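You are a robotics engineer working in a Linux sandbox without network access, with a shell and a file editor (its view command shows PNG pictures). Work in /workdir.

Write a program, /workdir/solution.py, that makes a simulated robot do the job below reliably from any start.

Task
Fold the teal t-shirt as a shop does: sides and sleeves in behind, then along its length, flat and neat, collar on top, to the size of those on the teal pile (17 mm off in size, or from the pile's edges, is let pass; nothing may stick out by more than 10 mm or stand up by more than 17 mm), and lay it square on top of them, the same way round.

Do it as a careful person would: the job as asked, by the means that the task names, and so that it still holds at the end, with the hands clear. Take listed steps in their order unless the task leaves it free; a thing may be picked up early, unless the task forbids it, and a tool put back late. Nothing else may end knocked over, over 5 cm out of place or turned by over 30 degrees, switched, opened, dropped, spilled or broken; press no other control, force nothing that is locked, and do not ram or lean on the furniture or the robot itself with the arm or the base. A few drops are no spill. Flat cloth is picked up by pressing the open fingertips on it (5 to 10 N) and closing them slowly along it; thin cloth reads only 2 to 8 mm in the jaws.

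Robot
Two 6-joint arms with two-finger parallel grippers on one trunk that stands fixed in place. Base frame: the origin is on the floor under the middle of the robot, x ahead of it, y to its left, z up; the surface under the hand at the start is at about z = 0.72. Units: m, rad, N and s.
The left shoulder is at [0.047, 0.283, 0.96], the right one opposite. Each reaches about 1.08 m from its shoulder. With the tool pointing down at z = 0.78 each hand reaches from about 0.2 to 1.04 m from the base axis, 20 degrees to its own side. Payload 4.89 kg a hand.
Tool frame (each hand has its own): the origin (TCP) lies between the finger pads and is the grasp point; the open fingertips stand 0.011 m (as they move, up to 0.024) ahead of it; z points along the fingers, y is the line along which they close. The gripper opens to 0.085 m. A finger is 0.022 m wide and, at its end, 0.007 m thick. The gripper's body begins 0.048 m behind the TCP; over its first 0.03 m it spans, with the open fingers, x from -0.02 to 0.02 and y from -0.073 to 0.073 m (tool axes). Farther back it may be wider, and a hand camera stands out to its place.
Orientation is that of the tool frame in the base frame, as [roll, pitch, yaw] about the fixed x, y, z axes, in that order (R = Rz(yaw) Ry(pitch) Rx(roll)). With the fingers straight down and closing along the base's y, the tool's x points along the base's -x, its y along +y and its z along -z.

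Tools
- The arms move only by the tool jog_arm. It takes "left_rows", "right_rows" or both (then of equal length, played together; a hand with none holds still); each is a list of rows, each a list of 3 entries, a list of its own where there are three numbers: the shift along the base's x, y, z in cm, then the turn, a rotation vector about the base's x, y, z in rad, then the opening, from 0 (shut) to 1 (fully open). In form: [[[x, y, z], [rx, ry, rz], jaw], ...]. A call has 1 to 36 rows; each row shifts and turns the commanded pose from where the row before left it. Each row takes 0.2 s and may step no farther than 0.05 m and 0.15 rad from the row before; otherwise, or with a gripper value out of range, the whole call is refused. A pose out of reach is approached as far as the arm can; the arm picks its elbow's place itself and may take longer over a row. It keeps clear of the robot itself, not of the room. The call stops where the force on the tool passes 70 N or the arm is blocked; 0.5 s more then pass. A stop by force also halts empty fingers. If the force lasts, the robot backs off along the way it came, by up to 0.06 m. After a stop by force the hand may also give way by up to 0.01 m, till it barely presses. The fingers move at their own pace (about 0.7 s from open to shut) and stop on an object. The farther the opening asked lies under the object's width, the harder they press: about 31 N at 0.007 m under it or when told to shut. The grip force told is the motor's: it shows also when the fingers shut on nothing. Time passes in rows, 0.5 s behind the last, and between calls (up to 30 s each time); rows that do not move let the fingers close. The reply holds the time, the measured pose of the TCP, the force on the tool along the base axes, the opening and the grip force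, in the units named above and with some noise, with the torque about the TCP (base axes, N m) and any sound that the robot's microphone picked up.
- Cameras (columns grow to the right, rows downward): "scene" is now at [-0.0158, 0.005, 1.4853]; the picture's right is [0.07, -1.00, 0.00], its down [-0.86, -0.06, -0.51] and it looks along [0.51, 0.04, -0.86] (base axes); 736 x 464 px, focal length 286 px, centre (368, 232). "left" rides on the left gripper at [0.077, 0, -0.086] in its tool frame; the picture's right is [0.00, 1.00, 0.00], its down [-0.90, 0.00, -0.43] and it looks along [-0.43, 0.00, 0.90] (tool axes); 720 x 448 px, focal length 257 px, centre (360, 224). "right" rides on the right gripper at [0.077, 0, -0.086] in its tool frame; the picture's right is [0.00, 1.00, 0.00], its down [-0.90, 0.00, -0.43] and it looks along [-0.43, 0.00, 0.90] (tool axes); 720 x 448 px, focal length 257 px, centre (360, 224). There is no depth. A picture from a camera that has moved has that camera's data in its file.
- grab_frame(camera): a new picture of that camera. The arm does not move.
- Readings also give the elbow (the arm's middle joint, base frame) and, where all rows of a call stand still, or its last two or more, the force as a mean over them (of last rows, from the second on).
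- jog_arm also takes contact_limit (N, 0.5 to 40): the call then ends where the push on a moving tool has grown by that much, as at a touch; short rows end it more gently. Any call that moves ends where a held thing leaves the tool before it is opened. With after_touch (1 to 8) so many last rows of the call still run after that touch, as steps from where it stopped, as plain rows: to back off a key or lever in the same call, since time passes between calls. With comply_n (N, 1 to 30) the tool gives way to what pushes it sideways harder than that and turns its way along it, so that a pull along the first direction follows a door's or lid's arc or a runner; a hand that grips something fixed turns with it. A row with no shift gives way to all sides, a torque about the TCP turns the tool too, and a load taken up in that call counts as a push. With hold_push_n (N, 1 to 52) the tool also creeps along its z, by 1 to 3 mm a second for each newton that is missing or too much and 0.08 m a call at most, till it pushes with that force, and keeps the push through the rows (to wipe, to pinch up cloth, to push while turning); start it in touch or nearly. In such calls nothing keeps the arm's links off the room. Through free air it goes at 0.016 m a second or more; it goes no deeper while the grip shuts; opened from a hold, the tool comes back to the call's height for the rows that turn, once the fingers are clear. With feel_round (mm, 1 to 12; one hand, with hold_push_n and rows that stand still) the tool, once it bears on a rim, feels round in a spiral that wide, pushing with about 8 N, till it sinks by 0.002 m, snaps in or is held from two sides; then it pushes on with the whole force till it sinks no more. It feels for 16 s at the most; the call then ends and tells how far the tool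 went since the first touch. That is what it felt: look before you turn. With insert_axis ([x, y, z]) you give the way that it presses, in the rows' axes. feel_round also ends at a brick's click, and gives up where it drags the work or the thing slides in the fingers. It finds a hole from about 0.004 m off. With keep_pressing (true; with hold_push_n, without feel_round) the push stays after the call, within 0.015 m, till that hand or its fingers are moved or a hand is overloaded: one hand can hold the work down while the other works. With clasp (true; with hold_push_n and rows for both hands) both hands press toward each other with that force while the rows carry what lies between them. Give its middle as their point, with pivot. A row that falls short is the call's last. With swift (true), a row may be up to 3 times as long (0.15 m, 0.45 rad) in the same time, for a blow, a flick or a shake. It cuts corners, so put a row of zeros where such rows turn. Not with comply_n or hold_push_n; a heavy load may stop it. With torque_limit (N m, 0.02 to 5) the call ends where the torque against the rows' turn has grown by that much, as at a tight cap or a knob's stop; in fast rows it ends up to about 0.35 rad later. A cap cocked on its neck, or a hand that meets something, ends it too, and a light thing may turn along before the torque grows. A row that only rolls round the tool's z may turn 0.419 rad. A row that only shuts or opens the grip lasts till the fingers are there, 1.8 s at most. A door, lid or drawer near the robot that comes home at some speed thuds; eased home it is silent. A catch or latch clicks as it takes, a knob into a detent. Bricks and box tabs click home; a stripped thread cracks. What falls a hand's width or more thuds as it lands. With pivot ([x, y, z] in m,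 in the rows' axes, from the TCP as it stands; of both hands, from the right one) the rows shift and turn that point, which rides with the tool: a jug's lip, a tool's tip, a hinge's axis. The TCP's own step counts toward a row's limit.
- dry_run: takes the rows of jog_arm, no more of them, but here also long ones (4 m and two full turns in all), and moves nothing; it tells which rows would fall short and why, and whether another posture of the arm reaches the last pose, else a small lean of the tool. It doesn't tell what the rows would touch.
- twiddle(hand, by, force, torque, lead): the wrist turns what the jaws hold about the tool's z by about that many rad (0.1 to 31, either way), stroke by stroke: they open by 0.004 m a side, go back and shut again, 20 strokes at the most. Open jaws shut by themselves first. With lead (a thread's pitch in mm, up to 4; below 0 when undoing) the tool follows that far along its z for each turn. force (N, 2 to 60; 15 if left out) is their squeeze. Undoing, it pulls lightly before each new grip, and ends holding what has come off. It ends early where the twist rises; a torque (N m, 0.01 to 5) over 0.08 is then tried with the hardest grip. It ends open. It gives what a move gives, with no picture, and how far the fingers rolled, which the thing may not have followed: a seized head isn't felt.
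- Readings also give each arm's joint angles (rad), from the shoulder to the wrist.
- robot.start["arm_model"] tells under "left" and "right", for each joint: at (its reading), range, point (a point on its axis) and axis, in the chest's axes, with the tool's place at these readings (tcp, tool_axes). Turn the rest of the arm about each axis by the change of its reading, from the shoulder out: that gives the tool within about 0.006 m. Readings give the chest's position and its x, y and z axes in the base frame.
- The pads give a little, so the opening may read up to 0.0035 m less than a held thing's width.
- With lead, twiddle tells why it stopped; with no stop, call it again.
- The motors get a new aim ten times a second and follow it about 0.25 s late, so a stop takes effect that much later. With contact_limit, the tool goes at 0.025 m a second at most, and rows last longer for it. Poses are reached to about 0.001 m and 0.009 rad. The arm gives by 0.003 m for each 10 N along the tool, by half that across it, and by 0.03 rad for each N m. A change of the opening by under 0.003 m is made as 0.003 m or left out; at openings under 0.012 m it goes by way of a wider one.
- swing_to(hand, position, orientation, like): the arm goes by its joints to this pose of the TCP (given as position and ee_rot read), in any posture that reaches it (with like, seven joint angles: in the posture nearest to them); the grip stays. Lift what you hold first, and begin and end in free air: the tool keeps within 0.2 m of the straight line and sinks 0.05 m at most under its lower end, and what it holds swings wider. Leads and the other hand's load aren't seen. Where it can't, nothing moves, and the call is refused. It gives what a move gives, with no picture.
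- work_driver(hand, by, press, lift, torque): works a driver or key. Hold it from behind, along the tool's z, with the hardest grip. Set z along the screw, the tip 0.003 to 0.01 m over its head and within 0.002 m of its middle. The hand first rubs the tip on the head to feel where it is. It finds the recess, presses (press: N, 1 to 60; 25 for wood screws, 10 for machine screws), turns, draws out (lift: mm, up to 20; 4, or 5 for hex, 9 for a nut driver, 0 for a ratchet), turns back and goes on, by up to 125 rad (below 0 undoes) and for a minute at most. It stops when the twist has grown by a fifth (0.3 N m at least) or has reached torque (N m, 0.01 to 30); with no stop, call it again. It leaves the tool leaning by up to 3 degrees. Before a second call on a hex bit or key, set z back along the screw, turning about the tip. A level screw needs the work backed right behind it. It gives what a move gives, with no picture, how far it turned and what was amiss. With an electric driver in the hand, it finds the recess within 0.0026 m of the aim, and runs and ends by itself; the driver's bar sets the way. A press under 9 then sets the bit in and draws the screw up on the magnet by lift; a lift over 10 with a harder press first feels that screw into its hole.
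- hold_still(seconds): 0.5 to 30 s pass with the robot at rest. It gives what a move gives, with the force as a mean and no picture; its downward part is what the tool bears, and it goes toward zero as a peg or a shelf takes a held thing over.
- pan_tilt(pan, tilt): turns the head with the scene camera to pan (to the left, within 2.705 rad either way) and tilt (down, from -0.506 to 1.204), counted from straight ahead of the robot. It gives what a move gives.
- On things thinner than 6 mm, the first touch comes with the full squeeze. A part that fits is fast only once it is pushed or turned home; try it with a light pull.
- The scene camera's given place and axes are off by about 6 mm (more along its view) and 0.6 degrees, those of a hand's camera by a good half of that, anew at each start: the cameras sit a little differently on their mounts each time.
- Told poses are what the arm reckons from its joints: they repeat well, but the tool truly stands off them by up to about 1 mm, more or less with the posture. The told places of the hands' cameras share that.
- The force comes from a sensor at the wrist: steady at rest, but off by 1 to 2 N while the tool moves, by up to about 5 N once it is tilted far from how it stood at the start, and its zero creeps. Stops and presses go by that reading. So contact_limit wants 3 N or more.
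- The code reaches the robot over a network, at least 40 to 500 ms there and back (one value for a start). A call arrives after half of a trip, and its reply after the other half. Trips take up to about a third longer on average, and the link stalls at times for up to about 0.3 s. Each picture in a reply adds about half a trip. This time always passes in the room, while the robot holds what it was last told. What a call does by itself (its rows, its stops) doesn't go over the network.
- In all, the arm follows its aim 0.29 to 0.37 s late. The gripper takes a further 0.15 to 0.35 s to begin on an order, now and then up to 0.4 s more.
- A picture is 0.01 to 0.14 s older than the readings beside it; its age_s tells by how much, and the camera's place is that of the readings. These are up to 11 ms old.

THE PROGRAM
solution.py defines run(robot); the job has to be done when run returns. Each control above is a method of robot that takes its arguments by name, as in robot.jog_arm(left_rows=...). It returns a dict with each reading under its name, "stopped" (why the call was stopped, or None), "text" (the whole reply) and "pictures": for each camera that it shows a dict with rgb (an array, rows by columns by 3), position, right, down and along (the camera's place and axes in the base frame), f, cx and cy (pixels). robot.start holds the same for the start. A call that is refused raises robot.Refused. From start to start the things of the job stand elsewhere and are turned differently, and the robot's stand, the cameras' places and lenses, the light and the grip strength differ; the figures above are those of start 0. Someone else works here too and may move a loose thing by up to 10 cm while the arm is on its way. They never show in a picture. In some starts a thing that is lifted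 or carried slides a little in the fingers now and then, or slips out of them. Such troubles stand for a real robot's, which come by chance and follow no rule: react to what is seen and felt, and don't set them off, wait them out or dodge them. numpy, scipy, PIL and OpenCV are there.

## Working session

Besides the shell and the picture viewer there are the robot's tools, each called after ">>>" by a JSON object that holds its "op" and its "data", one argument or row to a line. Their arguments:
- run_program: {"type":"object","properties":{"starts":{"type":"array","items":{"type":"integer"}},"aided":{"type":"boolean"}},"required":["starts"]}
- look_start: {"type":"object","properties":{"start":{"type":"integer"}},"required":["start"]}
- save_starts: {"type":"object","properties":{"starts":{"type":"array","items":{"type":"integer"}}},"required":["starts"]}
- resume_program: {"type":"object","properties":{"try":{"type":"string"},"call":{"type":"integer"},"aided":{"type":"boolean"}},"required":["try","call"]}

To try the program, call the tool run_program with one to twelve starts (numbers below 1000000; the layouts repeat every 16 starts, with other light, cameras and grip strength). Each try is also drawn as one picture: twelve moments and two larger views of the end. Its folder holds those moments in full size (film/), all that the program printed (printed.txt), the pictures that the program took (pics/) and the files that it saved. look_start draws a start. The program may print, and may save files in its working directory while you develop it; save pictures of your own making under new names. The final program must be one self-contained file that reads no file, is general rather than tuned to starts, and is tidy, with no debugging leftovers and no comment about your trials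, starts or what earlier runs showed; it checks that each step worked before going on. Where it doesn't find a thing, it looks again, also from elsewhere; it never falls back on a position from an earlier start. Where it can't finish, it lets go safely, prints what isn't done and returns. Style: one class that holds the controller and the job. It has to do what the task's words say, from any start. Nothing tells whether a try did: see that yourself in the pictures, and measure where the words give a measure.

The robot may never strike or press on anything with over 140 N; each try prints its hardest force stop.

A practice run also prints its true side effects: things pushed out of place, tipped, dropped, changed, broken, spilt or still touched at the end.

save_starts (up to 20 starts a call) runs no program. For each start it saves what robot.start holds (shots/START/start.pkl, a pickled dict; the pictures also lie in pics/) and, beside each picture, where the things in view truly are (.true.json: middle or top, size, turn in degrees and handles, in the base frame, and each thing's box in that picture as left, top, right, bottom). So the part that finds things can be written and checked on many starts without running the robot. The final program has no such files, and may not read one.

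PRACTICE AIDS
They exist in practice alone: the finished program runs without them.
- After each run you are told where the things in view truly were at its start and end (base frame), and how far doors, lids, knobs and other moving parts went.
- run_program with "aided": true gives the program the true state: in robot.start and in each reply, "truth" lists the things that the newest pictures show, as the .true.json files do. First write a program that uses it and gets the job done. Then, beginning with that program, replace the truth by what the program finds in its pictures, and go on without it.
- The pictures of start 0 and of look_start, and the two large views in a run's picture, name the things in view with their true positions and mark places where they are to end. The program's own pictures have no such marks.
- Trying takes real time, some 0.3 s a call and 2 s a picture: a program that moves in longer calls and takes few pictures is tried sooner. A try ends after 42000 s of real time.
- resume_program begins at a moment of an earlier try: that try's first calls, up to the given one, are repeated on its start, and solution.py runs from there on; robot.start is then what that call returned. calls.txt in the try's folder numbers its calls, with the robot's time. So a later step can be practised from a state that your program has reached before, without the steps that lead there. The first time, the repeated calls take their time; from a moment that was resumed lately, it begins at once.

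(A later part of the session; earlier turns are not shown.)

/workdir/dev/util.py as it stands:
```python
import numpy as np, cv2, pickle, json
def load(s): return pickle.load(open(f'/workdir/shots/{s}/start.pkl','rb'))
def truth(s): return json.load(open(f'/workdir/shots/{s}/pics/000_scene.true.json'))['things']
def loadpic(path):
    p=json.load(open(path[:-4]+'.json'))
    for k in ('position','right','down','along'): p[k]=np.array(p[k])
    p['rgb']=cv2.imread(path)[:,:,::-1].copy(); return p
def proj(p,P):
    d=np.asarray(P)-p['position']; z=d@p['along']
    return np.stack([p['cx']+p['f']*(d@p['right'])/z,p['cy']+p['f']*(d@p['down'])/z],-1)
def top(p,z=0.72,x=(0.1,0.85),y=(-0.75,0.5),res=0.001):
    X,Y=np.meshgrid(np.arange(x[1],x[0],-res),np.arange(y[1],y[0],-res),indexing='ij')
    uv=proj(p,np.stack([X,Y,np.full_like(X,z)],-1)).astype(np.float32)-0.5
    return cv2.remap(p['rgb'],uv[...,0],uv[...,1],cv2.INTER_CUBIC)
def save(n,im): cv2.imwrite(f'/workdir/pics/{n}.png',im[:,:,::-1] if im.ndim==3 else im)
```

```bash
cd /workdir; cat > dev/sum.py <<'EOF'
import sys,glob,re
pat=sys.argv[2] if len(sys.argv)>2 else 'NOPE'
for d in sorted(glob.glob(f'/workdir/runs/{sys.argv[1]}*'),key=lambda d:int(re.findall(r'start(\d+)',d)[0])):
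    L=open(d+'/printed.txt').read().split('\n'); print('==',d.split('/')[-1], re.findall(r't=[\d.]+ real=\d+','\n'.join(L))[-1:])
    print('  top',' '.join(re.findall(r"'top_z': 0\.(\d+)",'\n'.join(L))[-9:]),' gaps',' '.join('/'.join('%.1f'%(1000*float(g)) for g in re.findall(r' g(0\.\d+)',l)) for l in L if '/pinch' in l and not re.search(r' g0\.0[3-8]',l)))
    for l in L:
        if l.startswith(('PAR','M ','Not done','Done')) or 'Error' in l or 'NotDone:' in l or 'Refused' in l or ('stopped' in l and 'as was asked' not in l) or re.search(pat,l):
            print('  ',re.sub(r'(\.\d{3})\d+',r'\1',re.sub(r'np\.float64|array|Box|[()]','',l))[:230])
EOF
python3 dev/sum.py 008; cd dev; python3 tv.py 008 6 0.001 0.15 0.14 measure_packet:0; cp ../pics/t.png ../pics/t2.png;  python3 tv.py 008 6 0.001 0.16 0.15 measure_packet:-1:0.77
```

```text
== 008_start2 ['t=33.0 real=28']
  top 728 728 728 728 728 728 728 728 728  gaps 
   PAR 'fold', 0.04, 0.15
   ValueError: zero-size  to reduction operation maximum which has no identity
== 008_start5 ['t=130.9 real=1022']
  top 729 729 728 728 728 728 728 728 746  gaps 2.9/3.6 3.6/3.1 6.8/6.5
   PAR 'collar', 0.055, 0.08
   M expected [0.245 0.017] 0.010
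   M got [0.244 0.016] 0.012
   M strip centre=[0.462 , 0.024], yaw=0.003, length=0.451, width=0.185
   #51 jog_arm fold_length/turn_over t=130.9 real=1022 stopped in row 16 right hand: the force on the tool passed its limit at 70 N the readings are from after the stop; the commanded pose is now the measured one | l [0.655, 0.086, 0
       raise NotDone"a move was stopped: " + strself.reply["stopped"]
   <run_path>.NotDone: a move was stopped: stopped in row 16 right hand: the force on the tool passed its limit at 70 N the readings are from after the stop; the commanded pose is now the measured one
== 008_start7 ['t=106.0 real=966']
  top 728 728 728 728 728 728 728 728 744  gaps 2.4/4.0 4.0/3.6 7.6/7.9
   PAR 'collar', 0.04, 0.08
   M strip centre=[0.462, 0.013], yaw=-0.046, length=0.451, width=0.190
   #38 jog_arm fold_length/turn_over t=106.0 real=966 stopped in row 16 right hand: the arm was blocked hand on something outside; the commanded pose is now the measured one | l [0.669, 0.054, 0.824] F[-2.4, -11.8, 15.6] g0.003 23.5 
       raise NotDone"a move was stopped: " + strself.reply["stopped"]
   <run_path>.NotDone: a move was stopped: stopped in row 16 right hand: the arm was blocked hand on something outside; the commanded pose is now the measured one
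== 008_start15 ['t=101.7 real=510']
  top 728 728 728 728 728 728 728 728 728  gaps 2.1/4.4 0.0/2.1
   PAR 'collar', 0.068, 0.08
   M expected [ 0.269 -0.034] -0.352
   M got [ 0.269  -0.034] -0.353
   <run_path>.NotDone: the side was not caught
== 008_start23 ['t=146.8 real=1126']
  top 728 728 727 727 727 727 727 727 744  gaps 3.7/3.7 4.1/3.3 3.3/4.1
   PAR 'fold', 0.055, 0.12
   M expected [0.248 0.021 ] -0.051
   M got [0.248 0.020] -0.049
   M strip centre=[0.462, 0.017], yaw=-0.002, length=0.451, width=0.189
   #51 jog_arm fold_length/turn_over t=146.8 real=1126 stopped in row 16 right hand: the arm was blocked; the commanded pose is now the measured one | l [0.645, 0.082, 0.782] F[0.1, 0.7, 1.5] g0.003 27.7 | r [0.628, -0.048, 0.787] F[
       raise NotDone"a move was stopped: " + strself.reply["stopped"]
   <run_path>.NotDone: a move was stopped: stopped in row 16 right hand: the arm was blocked; the commanded pose is now the measured one
== 008_start39 ['t=95.6 real=919']
  top 728 728 728 728 728 728 728 728 745  gaps 5.1/4.0 3.6/4.0 6.8/6.1
   PAR 'side', 0.04, 0.15
   M strip centre=[0.462, 0.019 ], yaw=-0.031, length=0.447, width=0.184
   #36 jog_arm fold_length/turn_over t=95.6 real=919 stopped in row 16 right hand: the arm was blocked hand on something outside; the commanded pose is now the measured one | l [0.65, 0.079, 0.780] F[0.3, -0.2, -3.4] g0.003 28.0 | r 
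       raise NotDone"a move was stopped: " + strself.reply["stopped"]
   <run_path>.NotDone: a move was stopped: stopped in row 16 right hand: the arm was blocked hand on something outside; the commanded pose is now the measured one
== 008_start55 ['t=109.7 real=845']
  top 728 728 728 728 728 728 728 728 745  gaps 2.9/3.6 5.2/2.3 4.7/6.0
   PAR 'side', 0.055, 0.12
   M strip centre=[0.459, 0.016], yaw=-0.029, length=0.451, width=0.187
   #38 jog_arm fold_length/turn_over t=109.7 real=845 stopped in row 16 right hand: the arm was blocked hand on something outside; the commanded pose is now the measured one | l [0.647, 0.076, 0.783] F[-1.7, -0.1, 5.0] g0.004 4.1 | r
       raise NotDone"a move was stopped: " + strself.reply["stopped"]
   <run_path>.NotDone: a move was stopped: stopped in row 16 right hand: the arm was blocked hand on something outside; the commanded pose is now the measured one
== 008_start71 ['t=110.4 real=871']
  top 728 728 728 728 728 728 728 728 745  gaps 2.8/4.8 4.0/5.2 3.6/5.6
   PAR 'two', 0.04, 'collar'
   M strip centre=[0.460, 0.017 ], yaw=-0.025, length=0.451, width=0.189
   #38 jog_arm fold_length/turn_over t=110.4 real=871 stopped in row 16 right hand: the force on the tool passed its limit at 70 N the readings are from after the stop; the commanded pose is now the measured one | l [0.657, 0.075, 0.
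       raise NotDone"a move was stopped: " + strself.reply["stopped"]
   <run_path>.NotDone: a move was stopped: stopped in row 16 right hand: the force on the tool passed its limit at 70 N the readings are from after the stop; the commanded pose is now the measured one
== 008_start87 ['t=121.2 real=979']
  top 728 728 728 728 728 728 728 728 746  gaps 3.6/4.0 4.0/3.6 3.6/3.3
   PAR 'two', 0.05, 'collar'
   M expected [0.248 0.021] -0.047
   M got [0.247 0.022 ] -0.049
   M strip centre=[0.465, 0.014], yaw=-0.045, length=0.455, width=0.186
   #51 jog_arm fold_length/turn_over t=121.2 real=979 stopped in row 16 right hand: the arm was blocked; the commanded pose is now the measured one | l [0.652, 0.072, 0.788] F[0.0, -0.8, -1.6] g0.003 21.2 | r [0.629, -0.056, 0.794] F
       raise NotDone"a move was stopped: " + strself.reply["stopped"]
   <run_path>.NotDone: a move was stopped: stopped in row 16 right hand: the arm was blocked; the commanded pose is now the measured one
== 008_start103 ['t=105.5 real=959']
  top 728 728 728 728 728 728 728 728 746  gaps 3.2/3.5 3.5/2.9 8.3/6.4
   PAR 'two', 0.04, 'fold'
   M strip centre=[0.462, 0.017], yaw=-0.039, length=0.445, width=0.181
   #38 jog_arm fold_length/turn_over t=105.5 real=959 stopped in row 16 right hand: the arm was blocked; the commanded pose is now the measured one | l [0.673, 0.073, 0.778] F[-20.4, 7.6, 28.0] g0.007 6.2 | r [0.641, -0.053, 0.785] F
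       raise NotDone"a move was stopped: " + strself.reply["stopped"]
   <run_path>.NotDone: a move was stopped: stopped in row 16 right hand: the arm was blocked; the commanded pose is now the measured one
== 008_start119 ['t=113.2 real=781']
  top 728 728 728 728 728 728 728 728 744  gaps 2.3/4.4 4.4/3.2 4.0/4.4
   PAR 'two', 0.045, 'side'
   M strip centre=[0.462, 0.012], yaw=-0.053, length=0.451, width=0.187
   #38 jog_arm fold_length/turn_over t=113.2 real=781 stopped in row 16 right hand: the force on the tool passed its limit at 70 N the readings are from after the stop; the commanded pose is now the measured one | l [0.661, 0.065, 0.
       raise NotDone"a move was stopped: " + strself.reply["stopped"]
   <run_path>.NotDone: a move was stopped: stopped in row 16 right hand: the force on the tool passed its limit at 70 N the readings are from after the stop; the commanded pose is now the measured one
```

View /workdir/pics/t2.png

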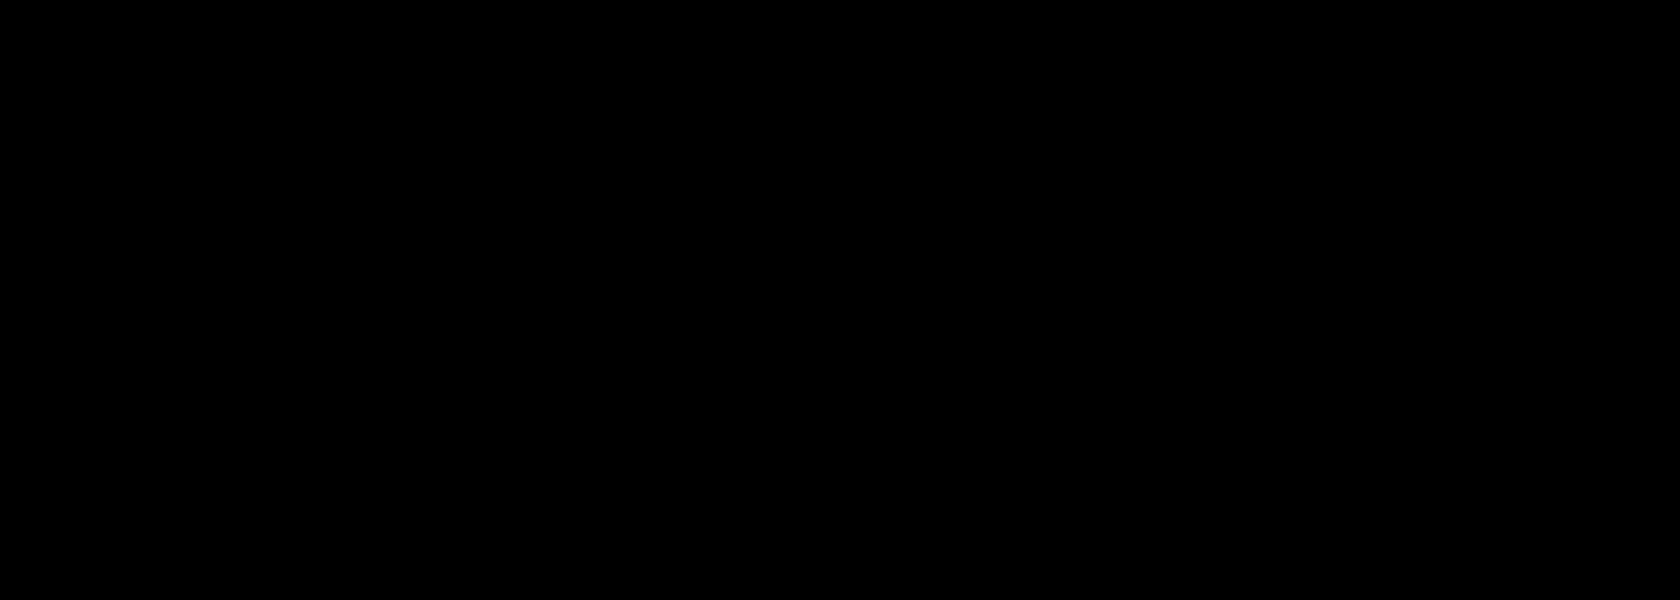

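View /workdir/pics/t.png

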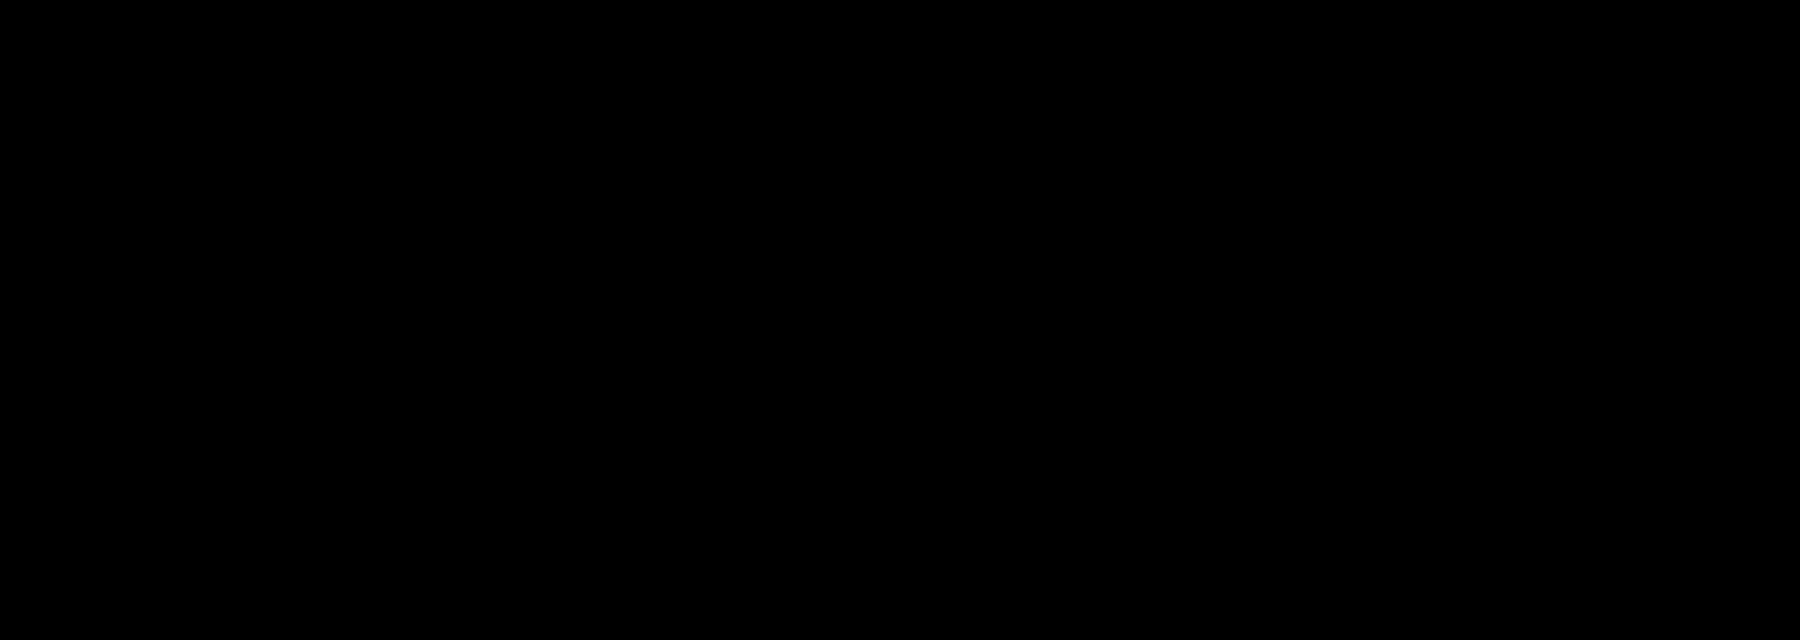

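```bash
cd /workdir; ls; ls dev runs | head -100; cat dev/main.py
```

```text
dev
pics
runs
shots
solution.py
start0
dev:
base.py
e1.py
e2.py
e3.py
e4.py
e5.py
lib1.py
main.py
mk.py
mont.py
sum.py
t1.py
t2.py
t3.py
trace.py
tv.py
util.py
vision.py
x1.py

runs:
002_start15
003_start7
005_start23
005_start39
005_start55
005_start7
006_start0
006_start10
006_start12
006_start13
006_start15
006_start2
006_start23
006_start39
006_start4
006_start5
006_start6
006_start9
007_start103
007_start119
007_start23
007_start39
007_start55
007_start7
007_start71
007_start87
008_start103
008_start119
008_start15
008_start2
008_start23
008_start39
008_start5
008_start55
008_start7
008_start71
008_start87
"""Folds a t-shirt that lies back up, as a shop does, and lays it on the pile beside it."""
from collections import namedtuple

import cv2
import numpy as np
from scipy import ndimage
from scipy.optimize import least_squares
from scipy.spatial.transform import Rotation

HANDS = ("left", "right")
SIDE = {"left": 1, "right": -1}
UP = np.array([0.0, 0.0, 1.0])
FINGERS_DOWN = np.diag([-1.0, 1.0, -1.0])
OPEN = 0.085

# Where the inner finger stands, the way from it to the cloth's edge, and the hand's yaw.
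Grip = namedtuple("Grip", "point out yaw")
# A folded shirt seen from above; yaw points to its collar.
Box = namedtuple("Box", "centre yaw length width")


class NotDone(Exception):
    """The job can't be carried on."""


def heading(yaw):
    return np.array([np.cos(yaw), np.sin(yaw)])


def axes(yaw):
    """Rows: the directions ahead and to the left of a heading."""
    return np.array([heading(yaw), heading(yaw + np.pi / 2)])


def wrap(angle):
    return (angle + np.pi) % (2 * np.pi) - np.pi


def pose(point, z, yaw, gap, lean=(0.0, 0.0)):
    """Place of the fingertips, yaw, opening, and the way and angle by which the wrist leans."""
    return np.r_[point, z, yaw, gap, lean]


def changed(old, shift=(0.0, 0.0), rise=0.0, gap=None):
    return pose(old[:2] + shift, old[2] + rise, old[3], old[4] if gap is None else gap, old[5:])


def outline_distance(points, corners):
    """Distance of each point from a closed polygon, signed by the side on which it lies."""
    sides = np.roll(corners, -1, 0) - corners
    offset = points[:, None] - corners
    along = np.clip((offset * sides).sum(2) / (sides * sides).sum(1), 0, 1)
    distance = np.linalg.norm(offset - along[..., None] * sides, axis=2)
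    i, k = np.arange(len(points)), distance.argmin(1)
    return distance[i, k] * np.sign(offset[i, k, 1] * sides[k, 0] - offset[i, k, 0] * sides[k, 1])


class ShirtFolder:
    # Rough cut of half a t-shirt (along it from the hem, across from its middle); it is fitted to the pictures.
    CUT = np.array([[0.0, 0.165], [0.265, 0.165], [0.25, 0.205], [0.34, 0.26],
                    [0.40, 0.16], [0.438, 0.067], [0.45, 0.054], [0.435, 0.023]])
    HEM, ARMPIT, CUFF_LOW, CUFF_HIGH, SHOULDER, NECK_SIDE, NECK_POINT, NAPE = range(8)
    MOUNT_EDGE = 0.17      # the robot's own mounting plate reaches this far ahead
    CLOTH = 0.003          # thickness of the open shirt
    BITE = 0.030           # how far inside an edge the inner finger stands
    GRID = 0.004           # cell of the top view

    def __init__(self, robot):
        self.robot = robot
        self.reply = robot.start
        self.table = 0.72
        self.aim, self.poses = {}, {}
        self.mount_error = {name: np.zeros(6) for name in ("scene",) + HANDS}
        self.origin, self.yaw, self.cut = None, None, self.CUT
        self.pile_points, self.pile_top, self.pile = None, None, None
        for hand in HANDS:
            self.adopt_reading(hand, OPEN)

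    # ---- moving ----

    @staticmethod
    def finger_length(gap):
        """How far the fingertips stand ahead of the TCP; they swing on a parallelogram."""
        return 0.024 - 0.057 + np.sqrt(0.057 ** 2 - (gap / 2 - 0.006) ** 2)

    def tcp(self, p):
        turn = Rotation.from_rotvec([-p[6], p[5], 0]) * Rotation.from_rotvec(p[3] * UP)
        frame = turn.as_matrix() @ FINGERS_DOWN
        return p[:3] - frame[:, 2] * self.finger_length(p[4]), frame

    def adopt_reading(self, hand, gap=None, pressed=False):
        """Takes the measured pose for the commanded one; a pressing arm has given way a little."""
        gap = self.poses[hand][4] if gap is None else gap
        position = np.array(self.reply[hand + "_position"])
        frame = Rotation.from_euler("xyz", self.reply[hand + "_ee_rot"]).as_matrix()
        if pressed:
            position[2] -= 0.00035 * max(self.reply[hand + "_contact_force"][2], 0)
        lean = -frame[:2, 2]
        lean = lean * np.arccos(np.clip(-frame[2, 2], -1, 1)) / max(np.linalg.norm(lean), 1e-9)
        upright = Rotation.from_rotvec([lean[1], -lean[0], 0]).as_matrix() @ frame
        joints = self.reply[hand + "_joint angles"]
        wound = SIDE[hand] * (joints[6] - joints[0])
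        yaw = wound + wrap(np.arctan2(-upright[1, 0], -upright[0, 0]) - wound)
        tip = position + frame[:, 2] * self.finger_length(gap)
        self.aim[hand], self.poses[hand] = (position, frame), pose(tip[:2], tip[2], yaw, gap, lean)

    def move(self, *legs, **options):
        """Each leg gives poses by hand and may give the least number of "rows". Tells whether it was stopped."""
        hands = [hand for hand in HANDS if any(hand in leg for leg in legs)]
        path = [{hand: self.poses[hand] for hand in hands}]
        for leg in legs:
            start = path[-1]
            goal = {hand: leg.get(hand, start[hand]) for hand in hands}
            count = leg.get("rows", 1)
            for hand in hands:
                change = goal[hand] - start[hand]
                turn = np.hypot(change[3], np.linalg.norm(change[5:]))
                count = max(count, (np.linalg.norm(change[:3]) + 0.024 * turn + 0.3 * abs(change[4])) / 0.044, turn / 0.125)
            for share in np.linspace(0, 1, int(np.ceil(count)) + 1)[1:]:
                path.append({hand: start[hand] + share * (goal[hand] - start[hand]) for hand in hands})
        for first in range(1, len(path), 36):
            rows = {hand + "_rows": [self.row(hand, step[hand]) for step in path[first:first + 36]] for hand in hands}
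            self.reply = self.robot.jog_arm(**rows, **options)
            if self.reply["stopped"] or options:
                for hand in hands:
                    self.adopt_reading(hand, pressed=True)
            if self.reply["stopped"]:
                if "contact_limit" not in options:
                    raise NotDone("a move was stopped: " + str(self.reply["stopped"]))
                return True
        return False

    def row(self, hand, p):
        position, frame = self.tcp(p)
        shift = 100 * (position - self.aim[hand][0])
        turn = Rotation.from_matrix(frame @ self.aim[hand][1].T).as_rotvec()
        self.aim[hand], self.poses[hand] = (position, frame), p
        return [shift.tolist(), turn.tolist(), float(np.clip(p[4] / OPEN, 0, 1))]

    def feel_height(self, hand, point, highest, lowest):
        over = pose(point, highest, self.poses[hand][3], 0.03)
        self.move({hand: changed(over, rise=0.1)}, {hand: over}, {"rows": 2})
        touched = self.move({hand: changed(over, rise=lowest - highest), "rows": (highest - lowest) / 0.0025}, contact_limit=4)
        height = self.reply[hand + "_position"][2] - self.finger_length(0.03)
        self.move({hand: changed(over, rise=0.1)})
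        if not touched:
            raise NotDone("no surface was felt where one was seen")
        return height

    # ---- seeing ----

    @staticmethod
    def teal_mask(rgb):
        r, g, b = np.moveaxis(cv2.GaussianBlur(rgb.astype(np.float32), (0, 0), 0.8), 2, 0)
        mask = (g - r > 0.12 * (g + r) + 3) & (np.abs(b - g) < 0.6 * (g - r) + 2)
        mask = cv2.morphologyEx(mask.astype(np.uint8), cv2.MORPH_OPEN, np.ones((3, 3), np.uint8))
        return ndimage.binary_fill_holes(mask).astype(np.uint8)

    def edge_pixels(self, picture):
        """For each teal patch, the sub-pixel points where it borders on the wooden top."""
        mask, image = self.teal_mask(picture["rgb"]), picture["rgb"].astype(np.float32)
        steps = np.linspace(-3, 3, 25)
        patches = []
        for contour in cv2.findContours(mask, cv2.RETR_EXTERNAL, cv2.CHAIN_APPROX_NONE)[0]:
            if len(contour) < 80:
                continue
            line = ndimage.gaussian_filter1d(contour[:, 0].astype(float), 1.5, axis=0, mode="wrap")
            tangent = np.roll(line, -2, 0) - np.roll(line, 2, 0)
            normal = np.c_[-tangent[:, 1], tangent[:, 0]] / (np.linalg.norm(tangent, axis=1)[:, None] + 1e-9)
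            across = (line[:, None] + steps[None, :, None] * normal[:, None]).astype(np.float32)
            r, g, b = np.moveaxis(cv2.remap(image, across[..., 0], across[..., 1], cv2.INTER_LINEAR), 2, 0)
            teal = (g + b) / 2 - r
            inside = np.clip((teal - teal[:, -1:]) / np.maximum(teal[:, :1] - teal[:, -1:], 1), 0, 1).mean(1)
            points = line + normal * (6.25 * (inside - 0.5) + 0.6)[:, None] + 0.5
            wood = r[:, -1] - b[:, -1] > 0.11 * (r[:, -1] + b[:, -1]) + 4
            framed = ((points > 5) & (points < np.array(mask.shape[::-1]) - 5)).all(1)
            if (wood & framed).sum() > 20:
                patches.append(points[wood & framed])
        return patches

    def camera(self, picture, error=None):
        error = self.mount_error[picture["camera"]] if error is None else error
        frame = np.array([picture["right"], picture["down"], picture["along"]]).T
        return np.array(picture["position"]) + frame @ error[:3], frame @ Rotation.from_rotvec(error[3:]).as_matrix()

    def on_plane(self, picture, pixels, z, error=None):
        place, frame = self.camera(picture, error)
        rays = np.c_[(pixels - (picture["cx"], picture["cy"])) / picture["f"], np.ones(len(pixels))] @ frame.T
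        return (place + rays * (z - place[2]) / np.minimum(rays[:, 2:], -1e-3))[:, :2]

    def teal_at(self, picture, points, z):
        place, frame = self.camera(picture)
        seen = (np.insert(points, 2, z, axis=-1) - place) @ frame
        pixels = picture["f"] * seen[..., :2] / np.maximum(seen[..., 2:], 1e-3) + (picture["cx"] - 0.5, picture["cy"] - 0.5)
        return cv2.remap(self.teal_mask(picture["rgb"]), pixels.astype(np.float32), None, cv2.INTER_NEAREST)

    def picture(self, camera):
        return dict(self.robot.grab_frame(camera=camera)["pictures"][camera], camera=camera)

    def rest_pose(self, hand):
        return pose((0.48, 0.36 * SIDE[hand]), self.table + 0.28, -SIDE[hand] * np.pi / 4, OPEN)

    def look_down(self, hand, point, yaw, height):
        """A picture from straight above a point, the other hand out of the way."""
        legs = {other: self.rest_pose(other) for other in HANDS}
        legs[hand] = pose(point + 0.045 * heading(yaw), self.table + height, yaw, OPEN, 0.25 * heading(yaw))
        self.move(legs, {"rows": 2})
        for each in HANDS:
            self.adopt_reading(each)
        return self.picture(hand)

    def edge_near(self, picture, point, z):
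        patches = [self.on_plane(picture, pixels, z) for pixels in self.edge_pixels(picture)]
        patches = [points for points in patches if np.ptp(points, axis=0).min() > 0.1]
        if not patches:
            raise NotDone("no teal cloth is in view")
        points = min(patches, key=lambda points: np.linalg.norm((points.min(0) + points.max(0)) / 2 - point))
        hull = cv2.convexHull(points.astype(np.float32))[:, 0]
        return points[np.abs(outline_distance(points, hull)) < 0.022]

    def at(self, along, across):
        """Base frame place of a point given in the shirt's own axes."""
        return self.origin + np.array([along, across]) @ axes(self.yaw)

    @staticmethod
    def outline(origin, yaw, cut):
        return np.vstack([cut, cut[::-1] * (1, -1)]) @ axes(yaw) + origin

    def spot_things(self, picture):
        """Finds the open shirt and the pile roughly in one picture; tells whether both were there."""
        cells = np.stack(np.meshgrid(np.arange(-0.1, 1.1, self.GRID), np.arange(-0.9, 0.9, self.GRID), indexing="ij"), -1)
        teal = self.teal_at(picture, cells, self.table) * (cells[..., 0] > self.MOUNT_EDGE)
        half, best = 90, (0.0,)
        for scale in (0.9, 1.0, 1.1):
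            for yaw in np.radians(np.arange(-60, 61, 3)):
                start = -0.23 * scale * heading(yaw)
                corners = self.outline(start, yaw, scale * self.CUT) / self.GRID + half
                shape = cv2.fillPoly(np.zeros((2 * half + 1,) * 2, np.float32), [np.rint(corners[:, ::-1]).astype(np.int32)], 1)
                pattern = 2 * shape - cv2.dilate(shape, np.ones((13, 13), np.uint8))
                _, score, _, (j, i) = cv2.minMaxLoc(cv2.matchTemplate(teal.astype(np.float32), pattern / shape.sum(), cv2.TM_CCORR))
                if score > best[0]:
                    best = (score, cells[i + half, j + half] + start, yaw, scale * self.CUT)
        if best[0] < 0.7:
            return False
        self.origin, self.yaw, self.cut = best[1:]
        return True

    def measure_shirt(self):
        """Fits the shirt's outline, and with it the mounting errors of the hand cameras, to views from all round."""
        middle = self.at(self.cut[self.NECK_POINT, 0] / 2, 0)
        views = []
        for ahead, aside, height, yaw in ((-0.03, 0.16, 0.35, 0.3), (0.04, 0.15, 0.31, 2.7), (0.0, 0.14, 0.19, 1.57)):
            self.move({hand: pose(middle + (ahead, aside * SIDE[hand]), self.table + height, -yaw * SIDE[hand], OPEN)
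                       for hand in HANDS}, {"rows": 3})
            views += [self.picture(hand) for hand in HANDS]
        z = self.table + self.CLOTH
        rough = self.outline(self.origin, self.yaw, self.cut)
        edges = [np.vstack(self.edge_pixels(view) + [np.zeros((0, 2))]) for view in views]
        edges = [e[np.abs(outline_distance(self.on_plane(view, e, z), rough)) < 0.04][::4] for view, e in zip(views, edges)]

        def unpack(x):
            return x[:2], x[2], self.cut + np.r_[0, x[3:18]].reshape(-1, 2), dict(zip(HANDS, x[18:].reshape(2, 6)))

        def misfit(x):
            origin, yaw, cut, errors = unpack(x)
            points = np.vstack([self.on_plane(view, e, z, errors[view["camera"]]) for view, e in zip(views, edges)])
            return np.r_[outline_distance(points, self.outline(origin, yaw, cut)) / 0.001,
                         x[3:18] / 0.005, x[18:] / np.tile(np.repeat([0.003, 0.006], 3), 2)]

        place = least_squares(lambda x: misfit(np.r_[x, np.zeros(27)]), np.r_[self.origin, self.yaw], loss="soft_l1", f_scale=3, max_nfev=15).x
        fit = least_squares(misfit, np.r_[place, np.zeros(27)], loss="cauchy", f_scale=2, x_scale=0.01, max_nfev=20)
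        if np.median(np.abs(fit.fun)) > 1.2:
            return False
        self.origin, self.yaw, self.cut, errors = unpack(fit.x)
        self.mount_error.update(errors)
        self.views = views
        return True

    def spot_pile(self, pictures):
        cells = np.stack(np.meshgrid(np.arange(self.MOUNT_EDGE, 0.9, self.GRID), np.arange(-0.9, 0.9, self.GRID), indexing="ij"), -1)
        shirt = outline_distance(cells.reshape(-1, 2), self.outline(self.origin, self.yaw, self.cut)).reshape(cells.shape[:2]) < 0.008
        patches = []
        for picture in pictures:
            teal = cv2.morphologyEx(self.teal_at(picture, cells, self.table) * ~shirt, cv2.MORPH_OPEN, np.ones((11, 11), np.uint8))
            labels, count = ndimage.label(teal)
            patches += [cells[labels == label] for label in range(1, count + 1)]
        patches = [points for points in patches if 0.012 < len(points) * self.GRID ** 2 < 0.1]
        return max(patches, key=len).mean(0) if patches else None

    @staticmethod
    def fit_box(points, yaw=None):
        """The rectangle of a folded shirt; without a yaw, the end with the neck's hollow is taken for the collar."""
        known = yaw is not None
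        if not known:
            _, (a, b), degrees = cv2.minAreaRect(points.astype(np.float32))
            yaw = np.radians(degrees) + (np.pi / 2 if b > a else 0)
        for _ in range(3):
            u, v = axes(yaw) @ points.T
            middle_u, middle_v = (u.min() + u.max()) / 2, (v.min() + v.max()) / 2
            flank = np.abs(u - middle_u) < 0.36 * np.ptp(u)
            lines = [np.polyfit(u[flank & side] - middle_u, v[flank & side], 1) for side in (v > middle_v, v < middle_v)]
            used, yaw = yaw, yaw + np.arctan((lines[0][0] + lines[1][0]) / 2)
        middle_v, width = (lines[0][1] + lines[1][1]) / 2, lines[0][1] - lines[1][1]
        spine = np.abs(v - middle_v) < 0.1 * width
        if not known and u.max() - u[spine].max() < u[spine].min() - u.min():
            yaw += np.pi
        return Box(np.array([middle_u, middle_v]) @ axes(used), wrap(yaw), np.ptp(u), width)

    def measure_pile(self, near):
        for _ in range(3):
            picture = self.look_down("right", near, 0.0, 0.36)
            z = self.table + 0.03 if self.pile_top is None else self.pile_top - 0.015
            self.pile_points = self.edge_near(picture, near, z)
            self.pile = self.fit_box(self.pile_points)
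            if np.linalg.norm(self.pile.centre - near) < 0.02:
                return
            near = self.pile.centre

    # ---- handling cloth ----

    def pinch(self, grips, gap, thickness, press=7, tilt=0.0):
        """Presses the open fingertips on the cloth and closes them along it, the inner finger staying in place."""
        down = {hand: pose(g.point + g.out * gap / 2, self.table + thickness, g.yaw, gap, tilt * g.out) for hand, g in grips.items()}
        self.move({hand: changed(p, rise=0.12) for hand, p in down.items()},
                  {hand: changed(p, rise=0.03) for hand, p in down.items()}, dict(down, rows=3))
        shut = {hand: changed(down[hand], -g.out * (gap / 2 - 0.002), gap=0) for hand, g in grips.items()}
        self.move({}, dict(shut, rows=gap / 0.0068), {}, hold_push_n=press)
        return all(self.reply[hand + "_finger_gap"] > 0.001 for hand in grips)

    def turn_over(self, grips, creases, across, lean, lay=0.012, pull=0.0):
        """Carries the held edge over the crease (a point of it for each hand) so that the cloth hangs straight under the hands."""
        legs, ways = [], {}
        if pull > 0.003:
            legs.append(dict({hand: changed(self.poses[hand], pull * across, 0.008) for hand in grips}, rows=pull / 0.02))
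        reach = {hand: (g.point - creases[hand]) @ across for hand, g in grips.items()}
        count = 2 * int(np.ceil(max(reach.values()) / 0.026))
        for share in np.linspace(0, 1, count + 1)[1:]:
            leg = {}
            for hand, g in grips.items():
                ways[hand] = g.out - 2 * (g.out @ across) * across
                skew = np.arcsin(g.out[0] * across[1] - g.out[1] * across[0])
                z = self.table + self.CLOTH + share * (lay - self.CLOTH) + self.ARCH * reach[hand] * (1 - abs(2 * share - 1))
                leg[hand] = pose(g.point + (pull - 2 * share * reach[hand]) * across, z, g.yaw + 2 * share * skew, 0, share * lean * ways[hand])
            legs.append(leg)
        self.move(*legs)
        return ways

    ARCH = 0.8
    def let_go(self, ways, slide=0.035, gap=0.022):
        """Opens a little and draws the fingers off over the edge, which combs out the pinched pleat."""
        held = {hand: self.poses[hand] for hand in ways}
        self.move({hand: changed(p, rise=0.006, gap=gap) for hand, p in held.items()},
                  dict({hand: changed(p, rise=0.007, gap=gap) for hand, p in held.items()}, rows=2),
                  dict({hand: changed(p, slide * ways[hand], self.COMB_RISE, gap) for hand, p in held.items()}, rows=3),
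                  {hand: changed(p, slide * ways[hand], 0.14, gap) for hand, p in held.items()})
    COMB_RISE = 0.012

    # ---- the job ----

    SIDE_LEAN = 0.75
    SIDE_LAY = 0.010
    def fold_side(self, far, pull=0.0):
        side = SIDE[far]
        near = HANDS[side > 0]
        ahead, across = axes(self.yaw) * [[1], [side]]
        low, high = self.cut[self.CUFF_LOW], self.cut[self.CUFF_HIGH]
        slant = np.arctan2(*(high - low)[::-1])
        out = across * np.cos(slant) - ahead * np.sin(slant)
        cuff = self.at(*(low + 0.7 * (high - low)) * (1, side))
        hem = self.at(0.045, side * self.cut[self.HEM, 1])
        hem = hem + ahead * max(self.MOUNT_EDGE + 0.058 - hem[0], 0) / ahead[0]
        grips = {near: Grip(hem - (self.BITE - 0.001) * across, across, self.yaw + side * np.pi),
                 far: Grip(cuff - self.BITE * out, out, self.yaw + side * slant)}
        if not self.pinch(grips, 0.04, self.CLOTH):
            raise NotDone("the side was not caught")
        self.origin = self.origin + 0.005 * across
        grips = {hand: g._replace(point=g.point + 0.005 * across) for hand, g in grips.items()}
        half = self.pile.width / 2
        creases = {near: self.at(0, side * (half - 0.003)), far: self.at(0, side * (half + 0.005))}
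        self.let_go(self.turn_over(grips, creases, across, self.SIDE_LEAN, self.SIDE_LAY, pull))
        self.origin = self.origin + pull * across

    def measure_strip(self):
        middle = self.at(self.cut[self.NECK_POINT, 0] / 2, 0)
        picture = self.look_down("right", middle, self.yaw + np.pi / 2, 0.34)
        points = self.edge_near(picture, middle, self.table + 0.005)
        strip = self.fit_box(points, self.yaw)
        self.origin, self.yaw = strip.centre - heading(strip.yaw) * strip.length / 2, strip.yaw
        return strip, (points - self.origin) @ axes(self.yaw).T

    def make_room(self):
        """Slides the shirt away from the robot's mount where the hands would not get at its hem."""
        ahead = heading(self.yaw)
        shift = (self.MOUNT_EDGE + 0.075 - min(self.at(0, v)[0] for v in (-0.07, 0.07))) / ahead[0]
        if shift < 0.005:
            return
        down = {hand: pose(self.at(self.cut[self.SHOULDER, 0] - 0.025, 0.11 * SIDE[hand]), self.table + self.CLOTH, self.yaw, 0.04) for hand in HANDS}
        self.move({hand: changed(p, rise=0.12) for hand, p in down.items()},
                  {hand: changed(p, rise=0.03) for hand, p in down.items()}, dict(down, rows=3))
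        self.move({}, dict({hand: changed(p, shift * ahead) for hand, p in down.items()}, rows=shift / 0.015), hold_push_n=4)
        self.move({hand: changed(self.poses[hand], rise=0.14) for hand in HANDS}, {hand: self.rest_pose(hand) for hand in HANDS})
        self.origin = self.origin + shift * ahead
        print('M expected', self.origin, self.yaw)
        self.measure_shirt()
        print('M got', self.origin, self.yaw)
        self.move({hand: self.rest_pose(hand) for hand in HANDS})

    CROSS_LEAN = 0.75
    CROSS_BITE = 0.032
    CROSS_V = 0.065
    CROSS_LAY = 0.02
    def fold_length(self):
        strip, points = self.measure_strip()
        print('M strip', strip)
        ahead = heading(self.yaw)
        hem = np.median(points[(points[:, 0] < 0.03) & (np.abs(points[:, 1]) < 0.07), 0])
        grips = {hand: Grip(self.at(hem + self.CROSS_BITE, SIDE[hand] * self.CROSS_V), -ahead, self.yaw - SIDE[hand] * np.pi / 2) for hand in HANDS}
        if not self.pinch(grips, self.CROSS_BITE + 0.012, 0.004, tilt=0.06):
            raise NotDone("the hem was not caught")
        crease = self.at(strip.length - self.pile.length + 0.006, 0)
        self.let_go(self.turn_over(grips, dict.fromkeys(HANDS, crease), -ahead, self.CROSS_LEAN, self.CROSS_LAY), gap=0.026)

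    def measure_packet(self, near, yaw, z):
        picture = self.look_down("right", near, np.pi / 2, 0.3)
        points = self.edge_near(picture, near, z)
        return self.fit_box(points, yaw), points

    def survey(self):
        if not self.spot_things(dict(self.robot.start["pictures"]["scene"], camera="scene")):
            raise NotDone("no shirt")
        self.move({hand: self.rest_pose(hand) for hand in HANDS})
        self.table = self.feel_height("left", self.at(0.15, 0.225), self.table + 0.025, self.table - 0.03)
        if not self.measure_shirt():
            raise NotDone("no fit")
        self.measure_pile(self.spot_pile(self.views + [dict(self.robot.start["pictures"]["scene"], camera="scene")]))
        self.pile_top = self.feel_height("right", self.pile.centre, self.table + 0.09, self.table + 0.005)
        self.measure_pile(self.pile.centre)
        self.move({hand: self.rest_pose(hand) for hand in HANDS})
```

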